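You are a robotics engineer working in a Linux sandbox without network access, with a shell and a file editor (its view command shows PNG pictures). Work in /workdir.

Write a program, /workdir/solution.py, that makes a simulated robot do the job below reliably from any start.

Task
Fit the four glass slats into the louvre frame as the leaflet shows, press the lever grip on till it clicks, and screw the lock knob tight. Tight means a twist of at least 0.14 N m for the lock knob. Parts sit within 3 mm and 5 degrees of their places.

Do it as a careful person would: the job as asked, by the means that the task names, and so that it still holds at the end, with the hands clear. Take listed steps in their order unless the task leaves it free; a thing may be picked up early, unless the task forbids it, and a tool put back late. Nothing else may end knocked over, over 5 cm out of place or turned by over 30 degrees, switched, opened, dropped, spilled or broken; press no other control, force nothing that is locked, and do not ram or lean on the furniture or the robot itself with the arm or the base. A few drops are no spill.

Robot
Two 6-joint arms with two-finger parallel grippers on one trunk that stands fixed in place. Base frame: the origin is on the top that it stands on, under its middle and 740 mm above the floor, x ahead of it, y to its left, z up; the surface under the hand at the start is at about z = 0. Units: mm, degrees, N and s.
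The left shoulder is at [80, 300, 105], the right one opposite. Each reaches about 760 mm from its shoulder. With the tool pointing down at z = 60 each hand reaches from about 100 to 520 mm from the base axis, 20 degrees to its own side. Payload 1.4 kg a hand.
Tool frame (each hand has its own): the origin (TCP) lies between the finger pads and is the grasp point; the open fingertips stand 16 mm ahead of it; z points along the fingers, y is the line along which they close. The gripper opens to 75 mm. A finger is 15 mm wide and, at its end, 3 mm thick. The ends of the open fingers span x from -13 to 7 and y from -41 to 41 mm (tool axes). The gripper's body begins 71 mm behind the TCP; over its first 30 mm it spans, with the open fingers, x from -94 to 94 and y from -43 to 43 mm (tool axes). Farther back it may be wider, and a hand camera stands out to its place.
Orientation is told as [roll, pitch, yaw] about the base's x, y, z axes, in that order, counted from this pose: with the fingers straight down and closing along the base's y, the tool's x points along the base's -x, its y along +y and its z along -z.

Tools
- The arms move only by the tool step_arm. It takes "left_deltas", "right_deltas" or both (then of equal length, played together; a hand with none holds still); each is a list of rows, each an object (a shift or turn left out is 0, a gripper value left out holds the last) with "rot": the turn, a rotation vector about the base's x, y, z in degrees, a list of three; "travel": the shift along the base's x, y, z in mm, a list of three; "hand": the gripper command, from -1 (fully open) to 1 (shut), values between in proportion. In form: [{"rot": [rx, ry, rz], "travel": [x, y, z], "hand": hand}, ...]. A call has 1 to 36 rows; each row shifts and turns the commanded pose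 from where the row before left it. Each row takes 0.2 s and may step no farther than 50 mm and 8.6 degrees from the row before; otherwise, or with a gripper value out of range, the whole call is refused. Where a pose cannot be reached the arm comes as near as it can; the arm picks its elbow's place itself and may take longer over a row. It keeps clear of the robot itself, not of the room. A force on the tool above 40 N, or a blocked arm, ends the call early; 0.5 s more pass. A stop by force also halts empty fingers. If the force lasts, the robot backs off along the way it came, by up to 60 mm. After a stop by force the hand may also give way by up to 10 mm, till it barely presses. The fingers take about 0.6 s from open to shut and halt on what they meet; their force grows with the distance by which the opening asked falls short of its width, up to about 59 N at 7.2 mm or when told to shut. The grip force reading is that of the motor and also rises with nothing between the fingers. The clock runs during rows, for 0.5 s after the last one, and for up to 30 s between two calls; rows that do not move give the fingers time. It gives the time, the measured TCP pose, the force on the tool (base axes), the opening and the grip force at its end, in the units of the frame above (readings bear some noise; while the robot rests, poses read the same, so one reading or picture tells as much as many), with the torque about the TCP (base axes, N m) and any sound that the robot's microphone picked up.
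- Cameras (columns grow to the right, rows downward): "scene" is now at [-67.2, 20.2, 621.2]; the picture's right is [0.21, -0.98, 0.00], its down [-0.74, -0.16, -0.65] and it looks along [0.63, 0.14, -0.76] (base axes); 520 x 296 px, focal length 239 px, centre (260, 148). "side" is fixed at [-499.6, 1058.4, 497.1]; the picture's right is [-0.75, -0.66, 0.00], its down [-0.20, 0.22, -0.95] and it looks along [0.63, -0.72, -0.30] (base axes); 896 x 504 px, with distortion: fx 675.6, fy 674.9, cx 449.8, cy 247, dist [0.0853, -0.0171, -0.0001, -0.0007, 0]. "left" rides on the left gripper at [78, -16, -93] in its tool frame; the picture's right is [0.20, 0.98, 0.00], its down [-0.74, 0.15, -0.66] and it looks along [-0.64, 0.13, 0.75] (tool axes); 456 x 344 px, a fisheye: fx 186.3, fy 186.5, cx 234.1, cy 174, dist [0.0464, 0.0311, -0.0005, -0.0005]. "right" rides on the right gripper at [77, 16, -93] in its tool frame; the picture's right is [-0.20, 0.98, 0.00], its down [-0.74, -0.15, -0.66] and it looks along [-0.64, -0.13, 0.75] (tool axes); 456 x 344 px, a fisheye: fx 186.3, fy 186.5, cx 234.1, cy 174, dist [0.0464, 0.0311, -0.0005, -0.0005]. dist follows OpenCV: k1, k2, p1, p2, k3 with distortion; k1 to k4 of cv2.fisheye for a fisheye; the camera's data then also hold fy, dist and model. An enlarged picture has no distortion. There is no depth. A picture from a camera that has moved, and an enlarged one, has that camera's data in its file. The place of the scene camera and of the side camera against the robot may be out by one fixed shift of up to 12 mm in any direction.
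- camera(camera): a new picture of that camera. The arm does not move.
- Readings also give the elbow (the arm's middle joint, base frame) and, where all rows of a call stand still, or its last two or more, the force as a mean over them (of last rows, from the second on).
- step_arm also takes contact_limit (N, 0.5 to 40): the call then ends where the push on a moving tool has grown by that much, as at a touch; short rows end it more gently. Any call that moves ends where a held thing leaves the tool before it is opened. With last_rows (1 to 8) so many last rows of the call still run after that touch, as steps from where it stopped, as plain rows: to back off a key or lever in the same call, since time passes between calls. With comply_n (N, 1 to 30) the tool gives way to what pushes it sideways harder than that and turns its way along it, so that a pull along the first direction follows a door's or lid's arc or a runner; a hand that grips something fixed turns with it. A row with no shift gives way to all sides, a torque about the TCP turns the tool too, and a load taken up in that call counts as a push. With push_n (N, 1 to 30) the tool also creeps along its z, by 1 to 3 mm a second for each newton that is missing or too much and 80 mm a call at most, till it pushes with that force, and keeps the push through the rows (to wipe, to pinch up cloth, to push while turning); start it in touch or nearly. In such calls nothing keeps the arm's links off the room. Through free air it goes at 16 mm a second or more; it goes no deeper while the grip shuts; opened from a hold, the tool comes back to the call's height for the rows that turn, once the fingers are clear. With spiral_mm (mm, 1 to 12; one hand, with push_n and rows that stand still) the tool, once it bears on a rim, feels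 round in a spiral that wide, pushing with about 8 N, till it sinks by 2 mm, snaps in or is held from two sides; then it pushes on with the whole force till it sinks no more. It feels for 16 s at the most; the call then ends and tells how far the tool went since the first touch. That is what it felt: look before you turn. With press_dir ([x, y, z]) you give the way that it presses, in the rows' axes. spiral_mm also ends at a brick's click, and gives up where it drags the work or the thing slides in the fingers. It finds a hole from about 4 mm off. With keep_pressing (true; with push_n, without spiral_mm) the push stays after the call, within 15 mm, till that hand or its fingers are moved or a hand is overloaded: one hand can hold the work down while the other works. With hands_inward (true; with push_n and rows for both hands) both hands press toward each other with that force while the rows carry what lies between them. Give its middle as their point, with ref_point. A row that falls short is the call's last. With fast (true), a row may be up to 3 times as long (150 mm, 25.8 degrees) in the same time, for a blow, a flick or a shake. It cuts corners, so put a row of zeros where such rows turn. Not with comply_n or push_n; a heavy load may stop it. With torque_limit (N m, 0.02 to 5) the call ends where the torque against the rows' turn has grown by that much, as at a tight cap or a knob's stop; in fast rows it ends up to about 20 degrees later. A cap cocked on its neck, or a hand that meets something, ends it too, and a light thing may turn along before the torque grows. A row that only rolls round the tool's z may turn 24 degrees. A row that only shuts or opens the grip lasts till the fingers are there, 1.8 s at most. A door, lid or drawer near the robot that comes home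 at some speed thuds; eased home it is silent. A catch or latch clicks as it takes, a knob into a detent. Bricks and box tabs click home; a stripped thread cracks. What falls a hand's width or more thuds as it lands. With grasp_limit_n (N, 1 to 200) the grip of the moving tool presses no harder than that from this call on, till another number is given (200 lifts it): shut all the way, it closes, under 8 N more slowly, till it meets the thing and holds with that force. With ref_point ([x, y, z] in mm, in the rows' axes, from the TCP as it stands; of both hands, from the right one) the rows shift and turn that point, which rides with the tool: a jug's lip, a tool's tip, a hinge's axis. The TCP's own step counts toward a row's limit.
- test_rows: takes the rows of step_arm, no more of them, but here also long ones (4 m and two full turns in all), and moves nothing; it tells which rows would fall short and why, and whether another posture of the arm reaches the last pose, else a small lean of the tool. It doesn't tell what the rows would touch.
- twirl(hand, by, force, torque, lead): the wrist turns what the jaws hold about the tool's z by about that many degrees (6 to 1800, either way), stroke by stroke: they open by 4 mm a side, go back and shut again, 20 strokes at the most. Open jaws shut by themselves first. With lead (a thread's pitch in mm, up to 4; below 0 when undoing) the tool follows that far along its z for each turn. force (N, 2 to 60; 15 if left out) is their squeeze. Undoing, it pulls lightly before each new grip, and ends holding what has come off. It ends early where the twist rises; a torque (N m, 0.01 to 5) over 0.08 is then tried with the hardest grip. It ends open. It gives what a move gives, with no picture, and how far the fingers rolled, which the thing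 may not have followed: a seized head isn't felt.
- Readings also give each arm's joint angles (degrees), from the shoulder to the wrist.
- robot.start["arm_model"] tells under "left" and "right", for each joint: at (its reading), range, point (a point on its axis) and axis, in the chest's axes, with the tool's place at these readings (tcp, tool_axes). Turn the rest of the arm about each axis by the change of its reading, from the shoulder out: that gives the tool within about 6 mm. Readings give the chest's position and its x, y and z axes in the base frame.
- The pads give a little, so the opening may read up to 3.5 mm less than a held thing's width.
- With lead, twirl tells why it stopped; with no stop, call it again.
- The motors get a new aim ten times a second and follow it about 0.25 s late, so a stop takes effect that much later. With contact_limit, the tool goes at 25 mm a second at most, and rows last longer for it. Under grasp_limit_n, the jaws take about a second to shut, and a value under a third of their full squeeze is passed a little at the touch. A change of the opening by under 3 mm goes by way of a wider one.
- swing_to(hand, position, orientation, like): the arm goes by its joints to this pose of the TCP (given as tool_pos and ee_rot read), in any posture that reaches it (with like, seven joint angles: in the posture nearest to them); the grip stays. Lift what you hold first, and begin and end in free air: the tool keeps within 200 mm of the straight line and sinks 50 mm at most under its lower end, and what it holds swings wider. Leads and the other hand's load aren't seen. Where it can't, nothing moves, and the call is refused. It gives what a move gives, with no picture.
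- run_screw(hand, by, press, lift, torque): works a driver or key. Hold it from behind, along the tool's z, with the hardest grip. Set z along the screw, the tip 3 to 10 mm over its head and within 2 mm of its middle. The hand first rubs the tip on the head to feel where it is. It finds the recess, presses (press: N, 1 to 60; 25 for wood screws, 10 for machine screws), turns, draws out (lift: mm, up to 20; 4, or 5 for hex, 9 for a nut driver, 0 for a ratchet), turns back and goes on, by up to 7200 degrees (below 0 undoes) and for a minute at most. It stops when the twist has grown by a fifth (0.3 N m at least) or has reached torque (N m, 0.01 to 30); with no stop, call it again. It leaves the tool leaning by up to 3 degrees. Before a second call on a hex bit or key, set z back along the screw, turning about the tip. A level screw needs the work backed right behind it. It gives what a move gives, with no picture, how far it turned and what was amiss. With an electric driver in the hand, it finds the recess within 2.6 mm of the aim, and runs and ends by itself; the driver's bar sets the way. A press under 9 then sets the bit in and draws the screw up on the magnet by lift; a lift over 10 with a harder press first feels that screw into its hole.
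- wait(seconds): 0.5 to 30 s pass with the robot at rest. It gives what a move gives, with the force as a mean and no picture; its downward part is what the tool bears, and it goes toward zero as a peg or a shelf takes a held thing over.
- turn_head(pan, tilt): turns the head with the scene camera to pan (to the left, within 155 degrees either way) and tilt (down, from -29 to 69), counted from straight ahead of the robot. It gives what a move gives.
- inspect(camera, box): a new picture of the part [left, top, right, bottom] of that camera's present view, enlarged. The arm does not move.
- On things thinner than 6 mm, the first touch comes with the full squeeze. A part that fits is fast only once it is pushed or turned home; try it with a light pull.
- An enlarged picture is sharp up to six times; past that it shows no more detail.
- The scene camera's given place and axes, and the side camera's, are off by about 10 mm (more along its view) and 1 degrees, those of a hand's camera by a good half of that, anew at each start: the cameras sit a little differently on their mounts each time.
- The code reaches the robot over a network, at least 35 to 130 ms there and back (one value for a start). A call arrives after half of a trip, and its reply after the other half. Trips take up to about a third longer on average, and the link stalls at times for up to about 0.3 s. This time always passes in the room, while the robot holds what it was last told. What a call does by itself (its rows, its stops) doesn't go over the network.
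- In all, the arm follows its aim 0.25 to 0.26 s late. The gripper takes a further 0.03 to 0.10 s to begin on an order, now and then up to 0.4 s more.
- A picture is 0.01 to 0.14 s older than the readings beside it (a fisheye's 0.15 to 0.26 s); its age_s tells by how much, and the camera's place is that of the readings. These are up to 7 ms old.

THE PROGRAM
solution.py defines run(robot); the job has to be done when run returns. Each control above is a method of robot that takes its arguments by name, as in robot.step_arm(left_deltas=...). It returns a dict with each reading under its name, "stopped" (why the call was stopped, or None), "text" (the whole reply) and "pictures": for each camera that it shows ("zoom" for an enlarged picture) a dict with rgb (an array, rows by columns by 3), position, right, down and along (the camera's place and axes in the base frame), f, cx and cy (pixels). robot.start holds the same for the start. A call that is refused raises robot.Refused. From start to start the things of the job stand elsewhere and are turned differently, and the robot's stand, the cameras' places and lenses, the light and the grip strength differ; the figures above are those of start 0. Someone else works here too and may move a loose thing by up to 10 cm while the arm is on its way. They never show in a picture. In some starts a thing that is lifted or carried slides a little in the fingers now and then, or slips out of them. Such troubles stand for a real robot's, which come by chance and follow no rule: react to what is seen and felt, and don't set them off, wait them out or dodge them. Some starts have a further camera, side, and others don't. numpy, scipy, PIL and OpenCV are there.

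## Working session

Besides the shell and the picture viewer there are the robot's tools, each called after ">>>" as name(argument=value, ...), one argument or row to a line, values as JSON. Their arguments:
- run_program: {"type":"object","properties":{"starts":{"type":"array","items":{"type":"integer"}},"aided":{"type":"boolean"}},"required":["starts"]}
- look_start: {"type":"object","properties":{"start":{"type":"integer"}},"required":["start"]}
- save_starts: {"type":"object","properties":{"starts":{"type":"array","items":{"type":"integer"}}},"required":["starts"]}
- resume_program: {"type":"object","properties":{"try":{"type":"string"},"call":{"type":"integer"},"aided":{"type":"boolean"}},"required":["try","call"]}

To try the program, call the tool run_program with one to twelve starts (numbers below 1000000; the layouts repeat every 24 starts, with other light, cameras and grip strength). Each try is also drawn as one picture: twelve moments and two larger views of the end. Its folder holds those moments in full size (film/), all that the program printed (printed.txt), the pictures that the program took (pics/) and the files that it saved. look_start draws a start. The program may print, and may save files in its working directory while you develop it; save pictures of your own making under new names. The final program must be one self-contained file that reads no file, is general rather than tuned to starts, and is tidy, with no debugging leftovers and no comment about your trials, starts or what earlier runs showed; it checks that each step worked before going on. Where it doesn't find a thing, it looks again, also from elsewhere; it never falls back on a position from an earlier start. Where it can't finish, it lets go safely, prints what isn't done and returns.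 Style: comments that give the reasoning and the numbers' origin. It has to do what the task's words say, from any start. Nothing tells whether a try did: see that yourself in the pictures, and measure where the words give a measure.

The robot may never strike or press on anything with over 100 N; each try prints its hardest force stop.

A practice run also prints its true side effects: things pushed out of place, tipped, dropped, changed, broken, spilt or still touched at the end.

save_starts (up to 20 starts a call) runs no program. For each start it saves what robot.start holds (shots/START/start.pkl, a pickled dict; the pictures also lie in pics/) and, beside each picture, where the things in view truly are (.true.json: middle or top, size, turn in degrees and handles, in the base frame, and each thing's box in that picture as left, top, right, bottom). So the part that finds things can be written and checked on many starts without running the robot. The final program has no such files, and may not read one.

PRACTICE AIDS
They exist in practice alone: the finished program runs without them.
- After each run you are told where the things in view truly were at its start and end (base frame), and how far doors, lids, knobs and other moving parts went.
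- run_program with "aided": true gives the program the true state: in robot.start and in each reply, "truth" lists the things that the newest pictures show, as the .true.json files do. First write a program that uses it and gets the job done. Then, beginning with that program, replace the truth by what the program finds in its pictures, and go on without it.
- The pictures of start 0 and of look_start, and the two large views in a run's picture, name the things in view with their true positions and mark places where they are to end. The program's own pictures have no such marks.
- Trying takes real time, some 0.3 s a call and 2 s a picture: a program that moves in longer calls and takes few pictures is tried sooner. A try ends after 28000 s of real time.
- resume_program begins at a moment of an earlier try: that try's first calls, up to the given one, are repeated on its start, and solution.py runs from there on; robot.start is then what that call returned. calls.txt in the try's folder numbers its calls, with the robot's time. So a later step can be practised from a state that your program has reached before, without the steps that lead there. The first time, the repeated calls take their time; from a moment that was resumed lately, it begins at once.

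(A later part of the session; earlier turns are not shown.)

```bash
cd /workdir && cp dev/final_030.py solution.py && wc -l src/*.py && cat src/75_fallen.py
```

```text
  184 src/10_geometry.py
  110 src/20_shapes.py
  255 src/30_vision.py
   64 src/40_chain.py
  308 src/50_arm.py
  123 src/60_bench.py
  215 src/70_slats.py
  141 src/75_fallen.py
  131 src/80_finding.py
  199 src/82_fetching.py
  146 src/84_fastening.py
   58 src/90_run.py
 1934 total
# ---------------------------------------------------------------- a slat that has fallen

class Greens:
    """The rays of a view with their votes: for a slat where it is green for no known reason, else against."""

    def __init__(self, view, scenery):
        pixels = np.mgrid[0:view.size[0]:4, 0:view.size[1]:4].reshape(2, -1).T
        pixels = pixels[view.shows(pixels)]
        self.eye, rays = view.at[:3, 3], view.rays(pixels) @ view.at[:3, :3].T
        index, free = first_hit(scenery, self.eye, rays)
        known = np.array([solid.material == "glass" for solid in scenery] + [False])[index]
        green = tint(cv2.blur(view.rgb, (3, 3))[pixels[:, 1], pixels[:, 0]])[:, 0] < -0.12  # glass -0.4, grey 0
        votes = np.where(green, 1.0 - known, -0.7)
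        useful = (votes != 0) & (rays[:, 2] < -0.3)  # flatter rays leave the bench
        self.rays, self.free, self.votes = (np.float32(values[useful]) for values in (rays, free, votes))

    def count(self, poses):
        """The sum of the votes of those rays that would meet a slat, for each of its poses."""
        axes = np.float32(poses[:, :3, :3].transpose(2, 0, 1))
        eye, rays = (axes * np.float32(self.eye - poses[:, :3, 3])).sum(-1, keepdims=True), axes @ self.rays.T
        reach = -eye[1] / (rays[1] + 1e-9)
        inside = [abs(eye[k] + reach * rays[k]) < SLAT_HALF[k] for k in (0, 2)]
        return (inside[0] & inside[1] & (reach > 0) & (reach < self.free)) @ self.votes


def best_voted(greens, y):
    """The slat pose with most votes, and their number. Clouds of poses narrow down from several attitudes."""
    random, found = np.random.default_rng(0), []
    for attitude in (0 * X, 45 * X, -45 * X, 90 * X, 120 * unit(X + Y + Z)):
        middle, cover = np.r_[0, y, 55, 0, 0, 0], spread((50, 100, 20), (22, 12, 15))
        for _ in range(18):
            steps = random.multivariate_normal(middle, cover, 200, check_valid="ignore")
            poses = np.array([pose(R, p) for R, p in zip(rot(steps[:, 3:]) @ rot(attitude), steps[:, :3])])
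            votes = sum(green.count(poses) for green in greens)
            best = steps[votes.argsort()[-16:]]
            cover = 0.4 * cover + 0.6 * (best - middle).T @ (best - middle) / len(best)
            middle = best.mean(0)
        found.append((poses[votes.argmax()], votes.max()))
    return max(found, key=lambda entry: entry[1])


def find_fallen(bench):
    """The pose of a slat that is in none of the known places, or None. Each part of the board gets three looks."""
    for y in (-250, -60, -400, 130):
        views, greens = [], []
        for aside in (100, 0, -100):
            arm = bench.overlook(0, y + aside)
            views.append(bench.look(arm))
            greens.append(Greens(views[-1], bench.scenery(arm)))
        T, votes = best_voted(greens, y)
        fit = Fit(views, SLAT, T, spread(3, 2), FRAME + bench.things(), 3)
        log("fallen", y, votes, T[:3, 3], fit.T[:3, 3], fit.T[:3, 1], fit.support, fit.count, true_of("glass slat", fit.T[:3, 3]))  # DBG
        if votes > 60 and fit.support > 0.7:  # a slat in full view gets some hundred votes
            return fit.T


class Scoop:
    """A way to pick up a slat: one finger goes under its upper long edge and tilts it up about the other.

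    It ends with the slat between the open fingers at the grasp. Where there is little room they start
    shallower, and go deeper once the slat is steeper. An edge that lies on a bar is first shoved off it.
    """

    def __init__(self, fallen, grasp, tilt, shallower, shove):
        self.grasp, self.tilt, self.shallower = grasp, tilt, shallower
        self.start, self.side = fallen @ shift(-Z * shove), np.copysign(1, fallen[2, 1])
        self.run_up = shift(fallen[:3, 2] * (shove + 10 if shove else 0))  # the tip comes down before the edge
        # A slat may slide off if it is tilted far, or pushed along while it is still flat.
        self.risk = (tilt + shove) / 10 + shallower * (0.05 + abs(self.slat(1)[2, 1]) / 3)

    def slat(self, share):
        return self.start @ turn(-X * self.side * self.tilt * share, -Z * SLAT_HALF[2])

    def tool(self, share, back=0):
        """Its pose at that share of the tilt. It starts with the lower pad 1.5 mm under the slat."""
        offset = [0, (1 - share) * (SLAT_OPENING / 2 - 4) * self.side, (1 - share ** 3) * self.shallower + back]
        lag = apply(self.slat(share) - self.slat(1), Z * SLAT_HALF[2])
        return shift(lag) @ self.slat(1) @ shift(offset) @ self.grasp


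def scoops_for(fallen, grasp):
    flat = abs(fallen[2, 1]) > 0.99
    for flip, shallower in itertools.product((0 * X, X, Y, Z), (0, 9, 18)):
        T = fallen @ turn(180 * flip)  # a slat looks the same in these four attitudes
        if T[2, 2] > -0.1 and abs(T[2, 0]) < 0.4:
            # The upper finger has to clear the slat, which would fall over if tilted past the upright.
            tilts = np.arange(0, min(30 + 1.2 * shallower, abs(angle(T[:3, 1], Z) - 90)) + 0.1, 10)
            for tilt, shove in itertools.product(tilts, (0, 8, 16, 24, 32) if flat else (0,)):
                yield Scoop(T, grasp, tilt, shallower, shove)


def plan_scoop(bench, fallen, seat):
    """The arm and the scoop that get the slat to that seat best; None if no finger gets under it."""
    plans, obstacles = [], bench.obstacles("fallen")
    for arm, x, lean in itertools.product(bench.arms, (-50, -30), range(15, 56, 10)):
        hull, grasp = arm.hull(SLAT_OPENING), tool_pose([x, 0, SLAT_HALF[2] - 12], lean)
        at_seat = arm.spare([seat @ grasp, raised(seat, ENTRY + 20) @ grasp]).min()
        if at_seat < 0 or clearance(hull, seat @ grasp, obstacles + moved(SLAT, seat)) < 3.5:
            continue
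        for scoop in scoops_for(fallen, grasp):
            path = np.array([scoop.run_up @ scoop.tool(0, HOVER), scoop.tool(0), scoop.tool(0.5), scoop.tool(1)])
            room = clearance(hull, path, obstacles).min()
            spare = min(arm.spare(path).min(), at_seat) if room > 1 else 0
            if spare > 0:
                plans.append((min(room, 6) + min(spare, 9) / 3 - scoop.risk - awkwardness(x, lean) / 12, arm, scoop))
    return max(plans, key=lambda plan: plan[0])[1:] if plans else None


def scoop_up(bench, arm, scoop):
    log("scoop", arm.side, scoop.tilt, scoop.shallower, scoop.run_up[:3, 3], scoop.grasp[:3, 3], angle(scoop.grasp[:3, 2], -Z))  # DBG
    bench.ready(arm)
    arm.open(SLAT_OPENING)
    arm.travel(scoop.run_up @ scoop.tool(0, HOVER), bench.obstacles())
    arm.settle(arm.goal, within=2)
    bench.look(arm)
    arm.settle(scoop.run_up @ scoop.tool(0, 36 - scoop.shallower), within=1)  # the tips are 8 mm off the edge
    arm.creep(scoop.run_up @ scoop.tool(0), dwell=0)
    for share in np.linspace(0, 1, 6):
        arm.creep(scoop.tool(share), dwell=2)
        log("scooping", str([s for s in _slats() if abs(s[0][1] - arm.tool[1, 3]) < 70]))  # DBG
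    bench.fallen, bench.source = [], GROOVES[max(set(RACK) - set(bench.racked))]
    pinch_slat(arm, scoop.slat(1))
    arm.rise(30)
    see_held_slat(bench, arm)


def take_fallen(bench, slot):
    """Pick up a slat that has fallen, if it is found and a hand can get it to that slot."""
    bench.fallen = []
    T = find_fallen(bench)
    if T is None:
        return
    nearest = min(RACK + SLOTS, key=lambda y: abs(y - T[1, 3]))
    if norm(T[:2, 3] - [0, nearest]) < 6 and abs(T[1, 1]) > 0.99:  # it has dropped into a place made for it
        return bench.note_slat(nearest)
    bench.fallen = moved(SLAT, T)
    plan = plan_scoop(bench, T, SEATS[slot])
    if plan is not None:
        scoop_up(bench, *plan)
```

```bash
cd /workdir && cat src/70_slats.py
```

```text
# ---------------------------------------------------------------- slats

SLAT_OPENING = 28  # leaves 11 mm to the slat and 13 mm to its neighbours in the rack
LOWER_CORNERS = np.array([[-1, 0, -1], [1, 0, -1]]) * SLAT_HALF
ENTRY = CHANNEL_TOP - CHANNEL_FLOOR  # how far a slat goes down in its channels
BITES = (26, 18)  # the TCP goes this far under the slat's top edge; the deeper hold is the safer
HOVER = 45  # a hand this far over its grasp is clear of the thing


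def over_edge(slat, tool):
    """How far the tool has to rise for its fingertips to clear the slat's top edge by 12 mm."""
    return slat[2, 3] + SLAT_HALF[2] + 16 + 12 - tool[2, 3]


def awkwardness(x, lean):
    """The best grasp leans by 25 degrees, and lies just so far off the middle that the camera sees the near end."""
    return abs(x + 16 + 0.5 * lean) + 0.7 * abs(lean - 25)


def plan_slat(bench, name, places):
    """The arm and the grasp (the tool in the slat's axes) that serve all these places of a slat.

    More lean brings the wrist nearer, and is used to keep the elbow bent: a stretched arm is less exact.
    """
    plans = []
    for arm in bench.arms:
        choices = np.array(list(itertools.product(range(-60, -19, 10), range(15, 66, 5), (0, 180), BITES)))
        grasps = np.array([turn(Z * yaw) @ tool_pose([x, 0, SLAT_HALF[2] - bite], lean)
                           for x, lean, yaw, bite in choices])
        q = np.array([arm.joints_for(place @ grasps) for place in places])
        stretch = np.maximum(60 - (q[..., 2].min(0) - arm.chain.low[2]), 0)
        x, lean, _, bite = choices.T
        cramp = np.maximum(9 - arm.leeway(q[-1]), 0)  # a slat that has slid in the fingers needs more room
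        costs = awkwardness(x, lean) + 0.04 * stretch ** 2 + 0.5 * cramp ** 2 - 0.4 * bite
        usable = arm.leeway(q).min(0) > 0
        plans += [(cost, arm, grasp) for cost, grasp in zip(costs[usable], grasps[usable])]
    for _, arm, grasp in sorted(plans, key=lambda plan: plan[0]):
        hull, poses = arm.hull(SLAT_OPENING), np.array(places) @ grasp
        if min(*clearance(hull, grasp, SLAT), *clearance(hull, poses, bench.obstacles(name))) > 3.5:
            log("plan", arm.side, grasp[0, 3], angle(grasp[:3, 2], -Z), arm.joints_for(np.array(places) @ grasp)[:, 2], arm.spare(np.array(places) @ grasp), 50 - grasp[2, 3])  # DBG
            return arm, grasp
    raise Trouble("no arm reaches both the slat and its channels")


def share_of_glass(view, T, others):
    """How much of what would be seen of a slat at T is green."""
    points = apply(T, np.mgrid[-0.9:0.9:13j, 0:1, -0.9:0.9:9j].reshape(3, -1).T * SLAT_HALF)
    eye, pixels = view.at[:3, 3], view.pixels(points)
    free = view.shows(pixels) & (first_hit(others, eye, unit(points - eye))[1] > norm(points - eye, axis=1))
    columns, rows = pixels[free].round().astype(int).T
    return (tint(view.rgb[rows, columns])[:, 0] < 0.1).sum() / max(free.sum(), 5)


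def see_slat(view, others, guess, pivot, tries):
    """The pose of a slat near the guess, or None.

    It is taken to shift and turn with the pose pivot. tries: pairs of a nudge of that to start from and a prior.
    """
    body, best, found = moved(SLAT, inv(pivot) @ guess), 0.55, None
    for step, prior in tries:
        fit = Fit([view], body, nudge(pivot, step), prior, others, 3)
        T = fit.T @ inv(pivot) @ guess
        log("slat", step_between(guess, T), fit.support, fit.count, share_of_glass(view, T, others), T[:3, 3], true_of("glass slat", T[:3, 3]))  # DBG
        if fit.support > best and fit.count > 30 and share_of_glass(view, T, others) > 0.6:
            best, found = fit.support + 0.04, T  # a later, wilder try has to be clearly better
        if best > 0.9:
            break
    return found


def see_standing_slat(bench, arm, place, name):
    """A slat in a groove or in channels. It has 2 mm of play along them, and may lean by 4 degrees."""
    tries = [(np.r_[0, 0, up, lean, 0, 0], spread((2, 0.7, 1.5 + up / 2), (1.5, 0.3 + up / 10, 0.4)))
             for up, lean in ((0, 0), (0, 3), (0, -3), (10, 0), (30, 0))]
    view = bench.look(arm)
    return see_slat(view, bench.scenery(arm, name), place, raised(place, -SLAT_HALF[2]), tries)


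def see_held_slat(bench, arm):
    """Look at the frame and at the slat in the fingers, and note how it is held."""
    if arm.width < 1:
        raise Trouble("the slat has left the fingers")
    view = bench.look(arm)
    # The pads keep it in their plane, but within that it may have slid down and swung.
    down = -arm.tool[2, :3] * [1, 0, 1]
    tries = [(np.zeros(6), spread((2, 0.4, 2), (0.7, 1.5, 0.6)))]
    tries += [(np.r_[down * slide, 0, swing, 0], spread((6, 0.5, 6), (1, 5, 1)))
              for slide, swing in ((0, 0), (8, 0), (-6, 0), (18, 0), (6, 12), (6, -12), (6, 28), (6, -28))]
    slat = see_slat(view, bench.scenery(arm), arm.tool @ arm.held, arm.tool, tries)
    if slat is None:
        raise Trouble("the slat is not seen in the fingers")
    arm.held = inv(arm.tool) @ slat


def pinch_slat(arm, slat):
    arm.shut()
    log("width", arm.width, arm.reply[arm.side + "_grip_force"])  # DBG
    if not 1 < arm.width < 8:
        raise Trouble("the fingers have not shut on the slat")
    arm.hold(SLAT, inv(arm.tool) @ slat, SLAT_WEIGHT)


def grasp_slat(bench, name, places):
    """Take hold of the slat that stands at the first of the places; gives the arm, or None if no slat is there."""
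    arm, grasp = plan_slat(bench, name, places)
    while not arm.calibrated:
        bench.ready(arm)
        arm, grasp = plan_slat(bench, name, places)
    bench.ready(arm)
    arm.open(SLAT_OPENING)
    hover = over_edge(np.eye(4), grasp)
    arm.travel(raised(places[0] @ grasp, hover + 6), bench.obstacles())
    arm.settle(raised(places[0] @ grasp, hover), within=3)
    slat = see_standing_slat(bench, arm, places[0], name)
    if slat is None:
        return None
    slat = raised(shift(apply(slat, -Z * SLAT_HALF[2])), SLAT_HALF[2])  # the closing fingers set it upright
    arm.settle(raised(slat @ grasp, hover), within=3)
    arm.settle(slat @ grasp, within=1.5)
    pinch_slat(arm, slat)
    return arm


def ease_down(arm, force):
    """Bear down, and give way to all other sides, till the tool sinks no more."""
    for _ in range(12):
        before = arm.tool[2, 3]
        arm.bear(force=-Z * force)
        if before - arm.tool[2, 3] < 1.5:
            return


def set_in(bench, arm, place, depth):
    """Carry the slat over channels or a groove of that depth, line it up and lower it to their floor."""
    arm.travel(raised(place, depth + 20) @ inv(arm.held), bench.obstacles())
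    # If it meets the rim although it looks lined up, the look errs: then it is tried a little aside.
    for aside in ((0, 0), (0, 0), (2.5, 0), (-2.5, 0), (0, 1.5), (0, -1.5), (0, 3), (0, -3)):
        target = shift([*aside, 0]) @ place
        for height in (12, 7, 7, 7, 7):
            above = raised(target, depth + height)
            arm.settle(above @ inv(arm.held), within=0.9 if height == 7 else 3)
            see_held_slat(bench, arm)
            off = apply(arm.tool @ arm.held, LOWER_CORNERS) - apply(above, LOWER_CORNERS)
            log("off", *off)  # DBG
            if height == 7 and abs(off[:, :2]).max() < 1.2 and np.ptp(off[:, 2]) < 3:
                break
        for height in [*np.arange(depth - 10, 8, -19), 0]:
            if arm.creep(raised(target, height) @ inv(arm.held), dwell=3)[2] > 6:
                break
        ease_down(arm, 5)
        if (arm.tool @ arm.held)[2, 3] > place[2, 3] + 6:
            with contextlib.suppress(Trouble):  # deep in the frame, its rail may hide the slat
                see_held_slat(bench, arm)  # it may be down all the same, having slid in the fingers
        if apply(inv(place) @ arm.tool @ arm.held, LOWER_CORNERS)[:, 2].max() + SLAT_HALF[2] < depth / 2:
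            return
        arm.creep(raised(target, depth + 12) @ inv(arm.held), pace=4, dwell=0)
    raise Trouble("the slat does not go in")


def release(arm, width, height):
    """Take the strain out of the arm, open and rise."""
    arm.hold()
    with contextlib.suppress(Trouble):
        arm.bear()
    arm.open(width)
    arm.rise(height)


def leave_slat(arm, place):
    release(arm, SLAT_OPENING, over_edge(place, arm.tool) + 6)


def put_back_slat(bench, arm):
    set_in(bench, arm, bench.source, RACK_TOP - BOARD_TOP)
    leave_slat(arm, bench.source)
    bench.note_slat(bench.source[1, 3])


def take_slat(bench, slot):
    """Lift the nearest slat out of the rack, with the arm that can take it to that slot."""
    while bench.racked:
        groove, seat = max(bench.racked), SEATS[slot]
        bench.source = GROOVES[groove]
        places = [bench.source, raised(bench.source, 46), raised(seat, ENTRY + 20), seat]
        arm = grasp_slat(bench, groove, places) or grasp_slat(bench, groove, places)
        del bench.racked[groove]
        if arm is not None:
            arm.creep(raised(arm.goal, 40), pace=4, dwell=0)
            return see_held_slat(bench, arm)
    raise Trouble("no slat is in the rack, or lies where it can be picked up")


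def fit_slat(bench, slot):
    seat = SEATS[slot]
    if not bench.holding and len(bench.racked) + len(bench.fitted) < len(SLOTS):
        take_fallen(bench, slot)  # if there's no getting at it, the others go first, which makes room
    if slot not in bench.fitted:
        if not bench.holding:
            take_slat(bench, slot)
        set_in(bench, bench.busy, seat, ENTRY)
        bench.note_slat(slot)
        leave_slat(bench.busy, seat)
    for force in (8, 12, 16):
        slat = see_standing_slat(bench, bench.busy, seat, slot) if bench.busy else None
        if slat is not None and slat[2, 3] - seat[2, 3] < 3:
            return
        arm = grasp_slat(bench, slot, [seat if slat is None else slat, seat])
        if arm is None:
            del bench.fitted[slot]
            raise Trouble("the slat is not seen in its channels")
        ease_down(arm, force)
        leave_slat(arm, arm.tool @ arm.held)
    raise Trouble("the slat sticks in its channels")
```

```bash
cd /workdir && cat src/50_arm.py src/60_bench.py src/90_run.py
```

```text
# A joint sticks until its command is 0.5 to 1 degree away. A command that trembles by these
# amounts, row by row, just breaks the friction: the tool then shakes by about 1 mm, but follows
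# to 0.5 mm. Shoulder and elbow go opposite ways so that their shaking partly cancels.
TREMBLE = np.array([0.95, 1.9, -1.7, 1.45, 1.35, 1.35])
SHOULDER_TREMBLE = 1.4  # more by this times the sine of its angle, since its friction grows with the load
PACE = np.array([2.2, 2.2, 2.5, 3.5, 3.5, 4.5])  # degrees a row in free air: about 80 mm/s at the tool
STIFFNESS = np.radians([80, 80, 80, 10, 10, 10])  # N m a degree, from the torque read against a joint's lag
REACH_MARGIN = np.array([6, 6, 16, 5, 12, 6])  # degrees kept from the joints' ends in planning


def ease(count):
    return (1 - np.cos(np.pi * np.arange(1, count + 1) / count)) / 2


class Arm:
    """One arm with its camera. It takes and tells true poses in frame axes.

    How its readings err is learnt from every picture of the frame, with a Kalman filter. The
    errors are: a nudge of the frame's place, an offset of each joint and a nudge of the tool.
    """

    def __init__(self, robot, side):
        self.robot, self.side = robot, side
        self.chain = Chain(robot.start["arm_model"][side], robot.start["chest position"])
        self.stand_at(np.eye(4))
        self.heard = ""  # the sounds since this was last cleared
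        self.read(robot.start)
        self.lens = View(robot.start["pictures"][side])
        self.mount = inv(self.told) @ self.lens.told  # the camera in tool axes
        self.aim = self.told  # the commanded pose, on which the next row builds
        self.wanted = self.q  # the joint angles that are meant by it
        self.strain = 0  # how far past them the joints are commanded in order to bear on something
        self.lead = np.zeros(6)  # what is added to them against the sag that isn't foreseen
        self.hold()

    def stand_at(self, base):
        """Note the base's pose in frame axes, and forget what was learnt of the errors."""
        self.base, self.errors, self.calibrated = base, np.zeros(18), False
        self.doubt = np.diag(np.r_[10, 10, 2, 0.1, 0.1, 1.5, [1.5] * 6, [1.0] * 3, [0.4] * 3] ** 2)

    def hold(self, body=(), held=np.eye(4), weight=0.0):
        """Note what the fingers have: its solids, its pose in tool axes and its weight."""
        self.body, self.held, self.weight = body, held, weight

    # -- where it is

    def read(self, reply):
        self.told = pose(Rotation.from_euler("xyz", reply[self.side + "_ee_rot"], degrees=True).as_matrix() @ DOWN,
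                         reply[self.side + "_tool_pos"])
        self.q = np.array(reply[self.side + "_joint angles"])[Chain.USED]
        # Joint angles are told to 0.1 degree, the tool's place to 0.1 mm: together they are finer.
        T, slopes = self.chain.forward(self.q)
        miss = np.r_[self.told[:3, 3] - T[:3, 3], rotvec(self.told[:3, :3] @ T[:3, :3].T)]
        self.q = self.q + np.linalg.solve(slopes.T @ slopes + 4 * np.eye(6), slopes.T @ miss)
        self.width, self.force, self.moment = (reply[self.side + key] for key in ("_width", "_ft_force", "_moment"))
        self.heard += str(reply.get("heard") or "")
        self.reply = reply

    def tool_at(self, q, errors=None):
        errors = self.errors if errors is None else errors
        reached = nudge(np.eye(4), errors[:6]) @ self.base @ self.chain.forward(q + errors[6:12])[0]
        return nudge(reached, errors[12:])

    def joints_for(self, poses):
        base, tool = nudge(np.eye(4), self.errors[:6]) @ self.base, nudge(np.eye(4), self.errors[12:])
        return self.chain.inverse(inv(base) @ np.array(poses) @ inv(tool)) - self.errors[6:12]

    def leeway(self, q):
        """Degrees left of the joints' planning range; 3 mm of room to the arm's own shoulder count as one.

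        By test_rows, the robot keeps the hand's middle 118 mm and its camera 65 mm from the shoulder's middle.
        """
        middles = self.chain.forward(q)[0][..., :3, :] @ np.c_[[-40, 0, -56, 1], [83, 1.3 * self.mount[1, 3], -110, 1]]
        out = norm(middles[..., :2, :] - self.chain.points[0, :2, None], axis=-2)
        room = np.hypot(out - 20, middles[..., 2, :] - self.chain.points[1, 2]) - [118, 65]
        return np.fmin(self.chain.margin(q, REACH_MARGIN), (room.min(-1) - 10) / 3)

    def spare(self, poses):
        return self.leeway(self.joints_for(poses))

    def facing(self, point):
        """The first joint's angle at which the arm points there."""
        heading = heading_of(apply(inv(self.base), point) - self.chain.points[0])
        return np.clip(heading, -110, 110) * self.chain.axes[0, 2]

    @property
    def tool(self):
        return self.tool_at(self.q)

    @property
    def goal(self):
        return self.tool_at(self.wanted)

    def hand(self):
        """The solids of the hand that its own camera may see."""
        return moved(fingers(self.width) + knuckles(self.width) + [PALM], self.tool)

    def hull(self, width):
        """Points on the hand and its camera, in tool axes."""
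        y = np.sign(self.mount[1, 3]) * 16
        camera = block("finger", (66, 100), (y - 16, y + 16), (-120, -82))
        bracket = block("finger", (8, 66), (y - 16, y + 16), (-110, -78))
        return wireframe(fingers(width) + knuckles(width) + [PALM, WRIST, camera, bracket], 16)

    # -- seeing

    def picture(self, box=None):
        if box is None:
            view = View(self.robot.camera(camera=self.side)["pictures"][self.side])
        else:
            view = View(self.robot.inspect(camera=self.side, box=[int(v) for v in box])["pictures"]["zoom"])
        view.at = self.tool @ self.mount
        return view

    def close_up(self, point, radius):
        """An enlarged picture of a ball of that radius, at 0.4 mm a pixel: as fine as the shapes are known."""
        seen = apply(inv(self.tool @ self.mount), point)
        half = round(np.clip(self.lens.f[0] * radius / norm(seen), 16, 120))
        middle = np.clip(self.lens.project(seen).round(), half + 1, self.lens.size - half - 1)
        return self.picture([*(middle - half), *(middle + half)]).shrink(int(2 * radius / 0.4))

    def find_mount(self):
        """Measure where the camera sits, from the fingers' outline at two openings."""
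        shots = []
        for width in (75, 8):
            self.open(width)
            shots.append((self.picture([134, 90, 334, 270]), self.width))
        for depth in (0, 9, -9):  # the mount errs most along the view
            mount, doubt, support = nudge(self.mount, np.r_[0, 0, depth, 0, 0, 0]), spread((4, 4, 7), 0.35), []
            for view, width in shots:
                view.at = mount
                mount, fit = locate(view, fingers(width), doubt, knuckles(width) + [PALM])
                doubt = fit.doubt + spread(0.15, 0.02)
                support.append(fit.support)
            log("mount", self.side, step_between(self.mount, mount), support)  # DBG
            if min(support) > 0.6:
                self.mount = mount
                return
        raise Trouble(f"the {self.side} camera does not show its fingers clearly")

    def look(self, landmarks, others):
        """Take a picture and learn from the landmarks in it where the tool is. None if they aren't recognised."""
        view = self.picture()

        def camera(errors):
            return self.tool_at(self.q, errors) @ self.mount

        # Between looks the gears' play (0.1 degree) is taken up anew, and the frame may shift.
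        self.doubt = self.doubt + np.diag(np.r_[0.3, 0.3, 0.1, 0, 0, 0.05, [0.12] * 6, [0] * 6] ** 2)
        slopes = np.stack([step_between(view.at, camera(self.errors + step)) / 0.01
                           for step in 0.01 * np.eye(18)], 1)
        prior, expected = slopes @ self.doubt @ slopes.T, view.at
        for wider in (1, 3):
            view.at = expected
            seen, fit = locate(view, landmarks, prior * wider ** 2, others, self.hand())
            log("look", self.side, step_between(expected, seen), fit.support, fit.count, np.sqrt(np.diag(fit.doubt)))  # DBG
            if fit.support > 0.64 and fit.count > 40:
                break
        else:
            return None
        gain = self.doubt @ slopes.T @ np.linalg.inv(prior)
        for _ in range(3):
            self.errors = self.errors + gain @ step_between(camera(self.errors), seen)
        self.doubt = wider ** 2 * (self.doubt - gain @ prior @ gain.T) + gain @ fit.doubt @ gain.T
        view.at = camera(self.errors)
        return view

    # -- moving

    def send(self, rows, **options):
        try:
            self.read(self.robot.step_arm(**{self.side + "_deltas": rows}, **options))
            if self.reply["stopped"]:
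                trouble = Trouble(f"the {self.side} arm {self.reply['stopped']}")
            elif "short by" in self.reply["text"]:
                trouble = Shortfall(f"the {self.side} arm fell short of its aim")
            else:
                return
        except self.robot.Refused as refusal:
            trouble = Trouble(f"the {self.side} arm refused: {refusal}")
        self.take_over()
        raise trouble

    def take_over(self):
        """After a stop the command is not known exactly; a swing to where the tool stands sets it anew."""
        self.aim, self.wanted, self.strain = self.told, self.q, 0
        position, orientation, like = (list(self.reply[self.side + key])
                                       for key in ("_tool_pos", "_ee_rot", "_joint angles"))
        with contextlib.suppress(self.robot.Refused):
            self.read(self.robot.swing_to(hand=self.side, position=position, orientation=orientation, like=like))

    def sag(self, path):
        """By how much the joints give way to the load, and to about 0.7 N at the wrist that the motors overlook."""
        T, slopes = self.chain.forward(path)
        lever = T[:, :3, :3] @ (0.7 * np.array([-44, 0, -170]) + self.weight * self.held[:3, 3])
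        torques = np.einsum("nk,nkj->nj", np.cross(lever, -Z), slopes[:, 3:])
        return (torques - (0.7 + self.weight) * np.degrees(slopes[:, 2])) / 1000 / STIFFNESS

    def play(self, path, tremble=False):
        """Go through joint angles, one to a row."""
        commands = path + self.lead - self.sag(path)
        size = TREMBLE + np.outer(np.sin(np.radians(commands[:, 1])), np.eye(6)[1] * SHOULDER_TREMBLE)
        shake = tremble * size * (-1) ** np.arange(len(path))[::-1, None]
        # The last row stands still, so that the next picture, which is 0.25 s old, shows the arm at rest.
        commands = np.vstack([commands + shake] + [commands[-1]] * (1 + tremble))
        aims = self.chain.forward(np.clip(commands, self.chain.low + 0.5, self.chain.high - 0.5))[0]
        rows = []
        for aim in aims:
            travel, spin = aim[:3, 3] - self.aim[:3, 3], rotvec(aim[:3, :3] @ self.aim[:3, :3].T)
            parts = int(max(norm(travel) / 49, norm(spin) / 8.5)) + 1
            rows += [{"travel": (travel / parts).tolist(), "rot": (spin / parts).tolist()}] * parts
            self.aim = aim
        self.wanted, self.strain = path[-1], 0
        for start in range(0, len(rows), 36):
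            self.send(rows[start:start + 36])

    def line_to(self, goal, pace, gently=True):
        start = self.goal
        travel, spin = goal[:3, 3] - start[:3, 3], rotvec(goal[:3, :3] @ start[:3, :3].T)
        count = int(max(norm(travel), 4 * norm(spin)) / pace) + 1
        parts = ease(count) if gently else np.arange(1, count + 1) / count
        path = self.joints_for([pose(rot(spin * t) @ start[:3, :3], start[:3, 3] + travel * t) for t in parts])
        if self.chain.margin(path[-1]) < 0 or np.isnan(path).any():
            raise Trouble(f"the {self.side} arm does not reach {goal[:3, 3].round()}")
        return path

    def move(self, goal, pace=12):
        """In a straight line, at so many mm a row; it ends up to 8 mm short."""
        self.play(self.line_to(goal, pace))

    def creep(self, goal, pace=2.5, dwell=6):
        """Slowly and exactly. Gives by how much the tool stays off the goal."""
        path = self.line_to(goal, pace, gently=False)
        with contextlib.suppress(Shortfall):
            self.play(np.vstack([path] + [path[-1]] * dwell), tremble=True)
        log("creep", goal[:3, 3], self.tool[:3, 3] - goal[:3, 3], self.q - self.wanted, self.force)  # DBG
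        return self.tool[:3, 3] - goal[:3, 3]

    def settle(self, goal, within=0.8):
        """Creep to a goal in free air, and learn the sag there. Height counts less, as it matters less."""
        for gain in (0.55, 0.4, 0.3, 0.25):
            miss = norm(self.creep(goal, pace=4, dwell=9) * [1, 1, 0.3])
            if miss < within and norm(step_between(goal, self.tool)[3:]) < 0.6 * within:
                return
            if norm(self.force + Z * self.weight) > 8:  # in free air it reads 5 N at most
                return
            # Each try also errs at random by 1 mm of reach. With the elbow nearly straight
            # that is several degrees, which must not be taken for sag.
            calm = min((self.q[2] - self.chain.low[2]) / 70, 1) ** 2
            self.lead = np.clip(self.lead + gain * (self.wanted - self.q) * [1, calm, calm, calm, 1, 1], -2, 2)
        if miss > 7:
            raise Trouble(f"the {self.side} hand stays {miss:.0f} mm off its goal")

    def bear(self, force=(0, 0, 0), torque=(0, 0, 0)):
        """Bear on what the tool touches, by commanding each soft joint just far enough past where it stands."""
        load = np.r_[np.degrees(force) / 1000, torque] @ self.chain.forward(self.q)[1]
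        with contextlib.suppress(Shortfall):
            ramp = np.linspace(self.wanted + self.strain, self.q + load / STIFFNESS, 5)
            self.play(ramp[[1, 2, 3, 4, 4, 4, 4]], tremble=True)
            self.wanted, self.strain = self.q, self.wanted - self.q
        log("bear", force, torque, self.tool[:3, 3], self.q[5], self.force, self.moment)  # DBG

    def route(self, end, points, obstacles):
        """A path through joint space that keeps the points (tool axes) clear; None if there is none.

        Shoulder or elbow may be raised after the start and before the end.
        """
        lifts = [np.zeros(6)] + [-size * np.eye(6)[joint] for size in (5, 10, 16, 24, 36) for joint in (1, 2)]
        ends = np.array([self.wanted, end])
        needed = clearance(points, self.tool_at(ends), obstacles) - 2
        for first, second in sorted(itertools.product(lifts, lifts), key=lambda pair: -np.sum(pair)):
            corners = np.array([ends[0], ends[0] + first, end + second, end])
            if self.chain.margin(corners).min() < min(3, self.chain.margin(ends).min()):
                continue
            path = np.vstack([a + np.outer(ease(int((abs(b - a) / PACE).max()) + 1), b - a)
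                              for a, b in zip(corners, corners[1:])])
            poses = self.tool_at(path)
            # Near its ends the path may be as close as they are; it has to gain 1 mm in 4 from there.
            away = norm(poses[:, None, :3, 3] - self.tool_at(ends)[:, :3, 3], axis=-1)
            if (clearance(points, poses, obstacles) > np.minimum((needed + away / 4).min(1), 22)).all():
                return path

    def travel(self, goal, obstacles):
        """Go round the obstacles to a pose or to joint angles."""
        end = self.joints_for(goal)[0] if np.ndim(goal) == 2 else goal
        points = np.vstack([self.hull(self.width)] + [wireframe([solid]) for solid in moved(self.body, self.held)])
        for _ in range(6):  # out of a channel or off a post the only way is up
            if clearance(points, self.goal, obstacles) < 1:
                self.rise(20)
        path = self.route(end, points, obstacles) if self.chain.margin(end) > 0 else None
        if path is None:
            raise Trouble(f"the {self.side} arm has no clear way")
        self.lead = self.lead / 2  # it was learnt in another posture
        self.play(path)

    def rise(self, mm):
        """Straight up, as far as the arm gets."""
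        heights = [height for height in np.linspace(0, mm, 9) if self.spare(raised(self.goal, height)) > -3]
        self.creep(raised(self.goal, max(heights, default=0)), pace=5, dwell=0)

    def open(self, width):
        self.hold()
        self.send([{"hand": 1 - width / 37.5}, {}])

    def shut(self, force=200):
        self.send([{"hand": 1.0}, {}], grasp_limit_n=force)


# ---------------------------------------------------------------- the bench

class Bench:
    """Both arms, and what is known to stand where."""

    def __init__(self, robot):
        self.robot = robot
        self.arms = [Arm(robot, side) for side in ("left", "right")]
        self.racked = dict(GROOVES)  # those that are taken to have a slat
        self.fitted = {}  # slot or part: its solids in the frame
        self.loose = {}  # part: the pose at which it was last seen
        self.fallen = []  # the solids of a slat that has fallen
        self.source = None  # the pose from which the thing in the hand was taken
        self.busy = None  # the arm that is out of its parking place

    @property
    def holding(self):
        return bool(self.busy and self.busy.body)

    def note_slat(self, y):
        if y in SLOTS:
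            self.fitted[y] = moved(SLAT, SEATS[y])
        else:
            self.racked[y] = GROOVES[y]

    def things(self, but=None):
        """Everything but the frame itself and one part or slat ("fallen", or the y of its groove or slot)."""
        solids = [SLAT[0].moved(T) for y, T in self.racked.items() if y != but]
        solids += self.fallen if but != "fallen" else []
        solids += [solid for name, body in self.fitted.items() if name != but for solid in body]
        solids += [solid for part, T in self.loose.items() if part != but for solid in moved(part.body, T)]
        return FITTINGS + [TABLE] + solids

    def obstacles(self, but=None):
        shoulders = [lathe("vague", [(55, 0), (55, 160)], apply(arm.base, arm.chain.points[0]), 8) for arm in self.arms]
        return FRAME + [GROUND, LEAFLET] + shoulders + self.things(but)

    def scenery(self, arm, but=None):
        return FRAME + self.things(but) + arm.hand()

    @staticmethod
    def parking(arm):
        """Turned to its own side, 200 mm over the table, with the elbow out of the other arm's way."""
        return np.array([-58.0, 4, 80, 84, 90, 0])

    def begin(self):
        for arm in self.arms:
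            # A hand may start low among the parts. Straight up it gets only with some lean.
            wrist = apply(arm.goal, [-44, 0, 0]) - arm.chain.points[0]
            outward = turn(20 * unit(np.cross(wrist, Z)), arm.goal[:3, 3])
            arm.move(shift(Z * max(195 - arm.goal[2, 3], 0)) @ outward @ arm.goal)
            arm.travel(self.parking(arm), [GROUND.moved(shift(Z * 140))])
        self.take_bearings()

    def take_bearings(self):
        self.park()
        base = self.find_frame()
        for arm in self.arms:
            arm.stand_at(base)
        self.loose = {}

    def find_frame(self):
        """The base in frame axes, to about 20 mm, from the head camera."""
        body = FRAME + [solid for solid in self.things() if solid.material == "glass"]
        so_far = [inv(arm.base) for arm in self.arms[:1] if arm.base[:3, 3].any()]
        for pan, tilt in ((12, 52), (-15, 52), (40, 52), (0, 40), (-40, 52)):
            self.robot.turn_head(pan=pan, tilt=tilt)
            view = View(self.robot.camera(camera="scene")["pictures"]["scene"])
            view.at = view.told
            for guess in so_far + frame_guesses(view):
                for prior in (spread(14, (1, 1, 4)), spread(5, 1)):
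                    fit = Fit([view], body, guess, prior, moved(FITTINGS + [TABLE], guess), 3)
                    guess = fit.T
                log("frame", guess[:3, 3], fit.support)  # DBG
                if fit.support > 0.7 and fit.count > 100:
                    return inv(pose(rot(Z * rotvec(guess[:3, :3])[2]), guess[:3, 3] * [1, 1, 0]))
        raise Trouble("the louvre frame is not in sight")

    def park(self):
        if self.busy:
            self.busy.travel(self.parking(self.busy), self.obstacles())
            self.busy = None

    def ready(self, arm):
        if self.busy is not arm:
            self.park()
            self.busy = arm
        if not arm.calibrated:
            self.calibrate(arm)

    def calibrate(self, arm):
        """Measure the camera's mount, then the joints' offsets from several views of the frame."""
        arm.find_mount()
        heading, seen = arm.facing([0, -50, 0]), 0
        for swing, shoulder, bend, tilt, roll in ((0, -10, 75, 90, 0), (-10, 5, 70, 105, 25), (10, -15, 80, 78, -20),
                                                  (-15, 0, 60, 90, 0), (15, 10, 70, 90, 15), (0, -20, 60, 90, -30)):
            arm.travel(np.array([heading + swing, shoulder, 82 - shoulder, bend, tilt, roll]), self.obstacles())
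            seen += arm.look(FRAME, self.things()) is not None
            if seen == 3:
                arm.calibrated = True
                return
        raise Trouble(f"the {arm.side} camera does not recognise the frame")

    def overlook(self, x, y, shoulder=None):
        """Bring the nearer hand, wide open, to where its camera looks down on that place; gives its arm."""
        reaches = [norm(apply(arm.base, arm.chain.points[0])[:2] - [x, y]) for arm in self.arms]
        arm = self.arms[np.argmin(reaches)]
        if shoulder is None:  # upright, the camera sees best 230 mm out; each degree adds 4.4 mm
            shoulder = np.clip((min(reaches) - 230) / 4.4, -30, 30)
        self.ready(arm)
        arm.open(75)
        # The forearm is kept level, so the fingers stay 160 mm or more over the table.
        arm.travel(np.array([arm.facing([x, y, 0]), shoulder, 82 - shoulder, 80, 90, 0]), self.obstacles())
        return arm

    def look(self, arm):
        """A picture that tells the arm anew where it is. Slats that are in make up for what they hide."""
        slats = [solid for slot in SLOTS for solid in self.fitted.get(slot, [])]
        others = self.things() + moved(arm.body, arm.tool @ arm.held)
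        return (arm.look(FRAME + slats, [solid for solid in others if solid not in slats])
                or arm.look(FRAME, others) or arm.picture())


# ---------------------------------------------------------------- the job

def recover(bench):
    """After trouble, get the busy hand empty and clear of the work."""
    arm = bench.busy
    if arm is None:
        return
    part = next((part for part in (GRIP, KNOB) if arm.body is part.body), None)
    if arm.body and arm.width > 1:
        return set_down(bench, arm, part, bench.source) if part else put_back_slat(bench, arm)
    last = arm.tool @ arm.held
    release(arm, np.clip(arm.width + 12, SLAT_OPENING, opening_for(KNOB)), HOVER)
    # A part that has left the fingers may have dropped onto its post.
    if part and norm(last[:2, 3] - part.seat[:2, 3]) < 15:
        see_on_post(bench, arm, part, 5)
    elif part:
        look_for(bench, arm, part, bench.look(arm))


def attempt(bench, step, *details):
    """Tells whether the step worked."""
    try:
        step(bench, *details)
        return True
    except (Trouble, ValueError, cv2.error) as trouble:  # a useless picture may also upset the numerics
        print("Trouble:", trouble)
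        log("TROUBLE", step.__name__, repr(trouble))  # DBG
        return False


def persist(bench, step, *details):
    """Try a step up to six times; tells whether it worked."""
    for count in range(1, 7):
        if attempt(bench, step, *details):
            return True
        clear = attempt(bench, recover) or attempt(bench, recover)
        if clear and count in (2, 4):
            attempt(bench, Bench.take_bearings)  # the frame itself may have been moved
    return False


def stand_back(bench):
    """Park with an empty hand. What can't be put back is lowered till something bears it."""
    if bench.holding:
        ease_down(bench.busy, 4)
        release(bench.busy, bench.busy.width + 20, HOVER)
    bench.park()


def run(robot):
    bench = Bench(robot)
    steps = [(f"slat {number}", fit_slat, slot) for number, slot in enumerate(SLOTS, 1)]
    steps += [("the lever grip", fit_grip), ("the lock knob", fit_knob)]
    if persist(bench, Bench.begin):
        while steps and persist(bench, *steps[0][1:]):
            steps.pop(0)
    persist(bench, stand_back)
    print("Not done: " + ", ".join(step[0] for step in steps) if steps else "The louvre is assembled.")
```

```bash
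cd /workdir && cat dev/drop.py dev/exp13.py dev/build.py dev/harness.py; cat dev/sum; cat dev/g
```

```text
# ---- practice only: let a slat go in mid-carry
_D = {}
_play0, _take0, _run0 = Arm.play, take_slat, run
def _play(self, path, tremble=False):
    if self.body is SLAT and not tremble and _D.get('armed'):
        _D['armed'] = False
        P = self.tool_at(path)[:, :3, 3]
        far = np.r_[0, np.cumsum(norm(np.diff(P, axis=0), axis=1))]
        n = int(np.searchsorted(far, min(_D['far'], 0.85 * far[-1])))
        rows, send = [], self.send
        self.send = lambda r, **k: rows.extend(dict(x) for x in r)
        _play0(self, path[:n + 2])
        del self.send
        rows[-4]['hand'] = 1 - 9 / 37.5
        for s in range(0, len(rows), 36): self.send(rows[s:s + 36])
        self.shut()
        log('DROP', _D['k'], far[n], self.tool[:3, 3])
        _D['dropped'] = True
        raise Trouble('dropped on purpose')
    _play0(self, path, tremble)
Arm.play = _play
def take_slat(bench, slot):
    _take0(bench, slot)
    if SLOTS.index(slot) == _D['k'] and not _D.get('dropped'): _D['armed'] = True
def _slats():
    F = np.array(_S['truth']['louvre frame']['centre']) * [1, 1, 0]
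    return [(np.array(x['centre']) - F, x['tilt'], x['yaw']) for x in _S['all'] if x['name'] == 'glass slat']
def _seed(robot):
    rng = np.random.default_rng(int(np.asarray(robot.start['pictures']['scene']['rgb'], float).mean() * 3) + int(robot.start['left_tool_pos'][0] * 10))
    _D.update(k=int(rng.integers(4)), far=rng.uniform(30, 230))
def run(robot):
    _seed(robot)
    bench = Bench(robot); bench.begin()
    for slot in SLOTS:
        if not persist(bench, fit_slat, slot): print('FAILED'); break
        if _D.get('dropped') and len(bench.racked) + len(bench.fitted) == 4: print('recovered'); break
    persist(bench, stand_back)
import glob,sys,re,time,shutil
s=''.join(open(f).read() for f in sorted(glob.glob('/workdir/src/*.py')))
if 'final' in sys.argv: s=''.join(l for l in s.splitlines(True) if '# DBG' not in l)
else:
    for f in sys.argv[1:]: s+='\n'+open(f).read()
    s+=open('/workdir/dev/harness.py').read()
compile(s,'s','exec');open('/workdir/solution.py','w').write(s)
n=max(int(d.split('/')[-1][:3]) for d in glob.glob('/workdir/runs/[0-9]*'))+1
open('/workdir/dev/versions/%03d.py'%n,'w').write(s);print('built for run',n,len(s.splitlines()),'lines')


# ======== development harness
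import pickle, os, traceback, time as _time
np.set_printoptions(precision=2, suppress=True, linewidth=250)
_S = {'n': 0, 't': 0, 'fit': 0, 'lines': [], 'rec': [], 'truth': {}, 'dir': '.', 'echo': False}
def log(*a):
    s = '%d %.0fs f%d ' % (_S['n'], _S['t'], _S['fit']) + ' '.join('%.2f' % x if isinstance(x, (float, np.floating)) else str(np.array(x)) if isinstance(x, list) else str(x) for x in a)
    _S['lines'].append(s)
    if _S['echo']: print(s)
def true_of(name, near=None):
    t = _S['truth']
    if near is not None:
        L = [np.array(x['centre']) - np.array(t['louvre frame']['centre']) * [1, 1, 0] for x in _S.get('all', []) if x['name'] == name and 'louvre frame' in t]
        return 'ERR %s' % (near - min(L, key=lambda p: norm(p - near))).round(1) if L else ''
    if name not in t or 'louvre frame' not in t: return ''
    return 'TRUE %s tilt %s yaw %s' % (np.array(t[name]['centre']) - np.array(t['louvre frame']['centre']) * [1, 1, 0], t[name].get('tilt'), t[name].get('yaw'))
_fit = Fit.__init__
def _overlay(self, *a, **k):
    _fit(self, *a, **k); _S['fit'] += 1
    if not _S.get('draw'): return
    lo, hi = _S['draw']
    if not lo <= _S['fit'] <= hi: return
    for n, view in enumerate(self.views):
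        sc = 1.5
        im = cv2.resize(np.ascontiguousarray(view.rgb[..., ::-1]).astype(np.uint8), None, fx=sc, fy=sc, interpolation=cv2.INTER_CUBIC)
        o = Outline(view, self.body, self.T, self.others, 5)
        if len(o.points):
            off, lk = o.nearest_edges(2)
            for p, ok in zip(o.pixels, (abs(off) < 1.2) & (lk > .15)):
                cv2.circle(im, tuple(np.round(((p + .5) * sc - .5) * 16).astype(int)), 14, (255, 255, 0) if ok else (255, 0, 255), -1, cv2.LINE_AA, 4)
        cv2.putText(im, 'call %d sup %.2f' % (_S['n'], self.support), (120, 14), 0, .5, (0, 255, 255), 1)
        cv2.imwrite('%s/f%03d%s.png' % (_S['dir'], _S['fit'], 'bcd'[n - 1] if n else ''), im)
Fit.__init__ = _overlay
class _Rec:
    def __init__(s, r):
        s._r = r; s.start = r.start; s.Refused = r.Refused; s._keep('start', {}, r.start)
    def _keep(s, name, k, r):
        d = dict(r)
        d['pictures'] = {c: {**p, 'rgb': cv2.imencode('.png', np.asarray(p['rgb'], np.uint8))[1]} for c, p in (r.get('pictures') or {}).items()}
        _S['rec'].append((name, k, d))
    def __getattr__(s, name):
        def call(**k):
            r = getattr(s._r, name)(**k); _S['n'] += 1; _S['t'] = r.get('time', _S['t'])
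            if not _S['echo']: s._keep(name, k, r)
            _S['all'] = r.get('truth') or []
            for t in r.get('truth') or []: _S['truth'][t['name']] = t
            odd = [l for l in r['text'].split('\n') if not l.startswith(('time', 'left_', 'right_', 'chest', 'head pan', 'left joints', 'right joints'))]
            if odd and name not in ('camera', 'inspect'): log('TEXT', name, ' | '.join(odd))
            return r
        return call
_run = run
def run(robot):
    try:
        _run(_Rec(robot))
    except Exception:
        log(traceback.format_exc()); print('EXC at call', _S['n'], traceback.format_exc()[-250:])
    finally:
        if not _S['echo']:
            open('log.txt', 'w').write('\n'.join(_S['lines']) + '\n'); pickle.dump(_S['rec'], open('rec.pkl', 'wb'))
#!/bin/bash
for d in /workdir/runs/$1_*; do echo "== ${d##*_}: $(grep -v '^Trouble\|^While' $d/printed.txt | tail -1 | cut -c1-100)"; grep -h 'TROUBLE\|heard: [^s]\|Error' $d/log.txt | cut -c1-${3:-130} | head -${2:-8}; done
#!/bin/bash
# g RUN_start pattern [head] [width]
grep -h "$2" /workdir/runs/$1/log.txt | sed 's/  */ /g; s/\(\.[0-9]\)[0-9]*\([] ]\)/\1\2/g; s/\[ /[/g; s/ [0-9]*s f[0-9]*//' | head -${3:-30} | cut -c1-${4:-140}
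```

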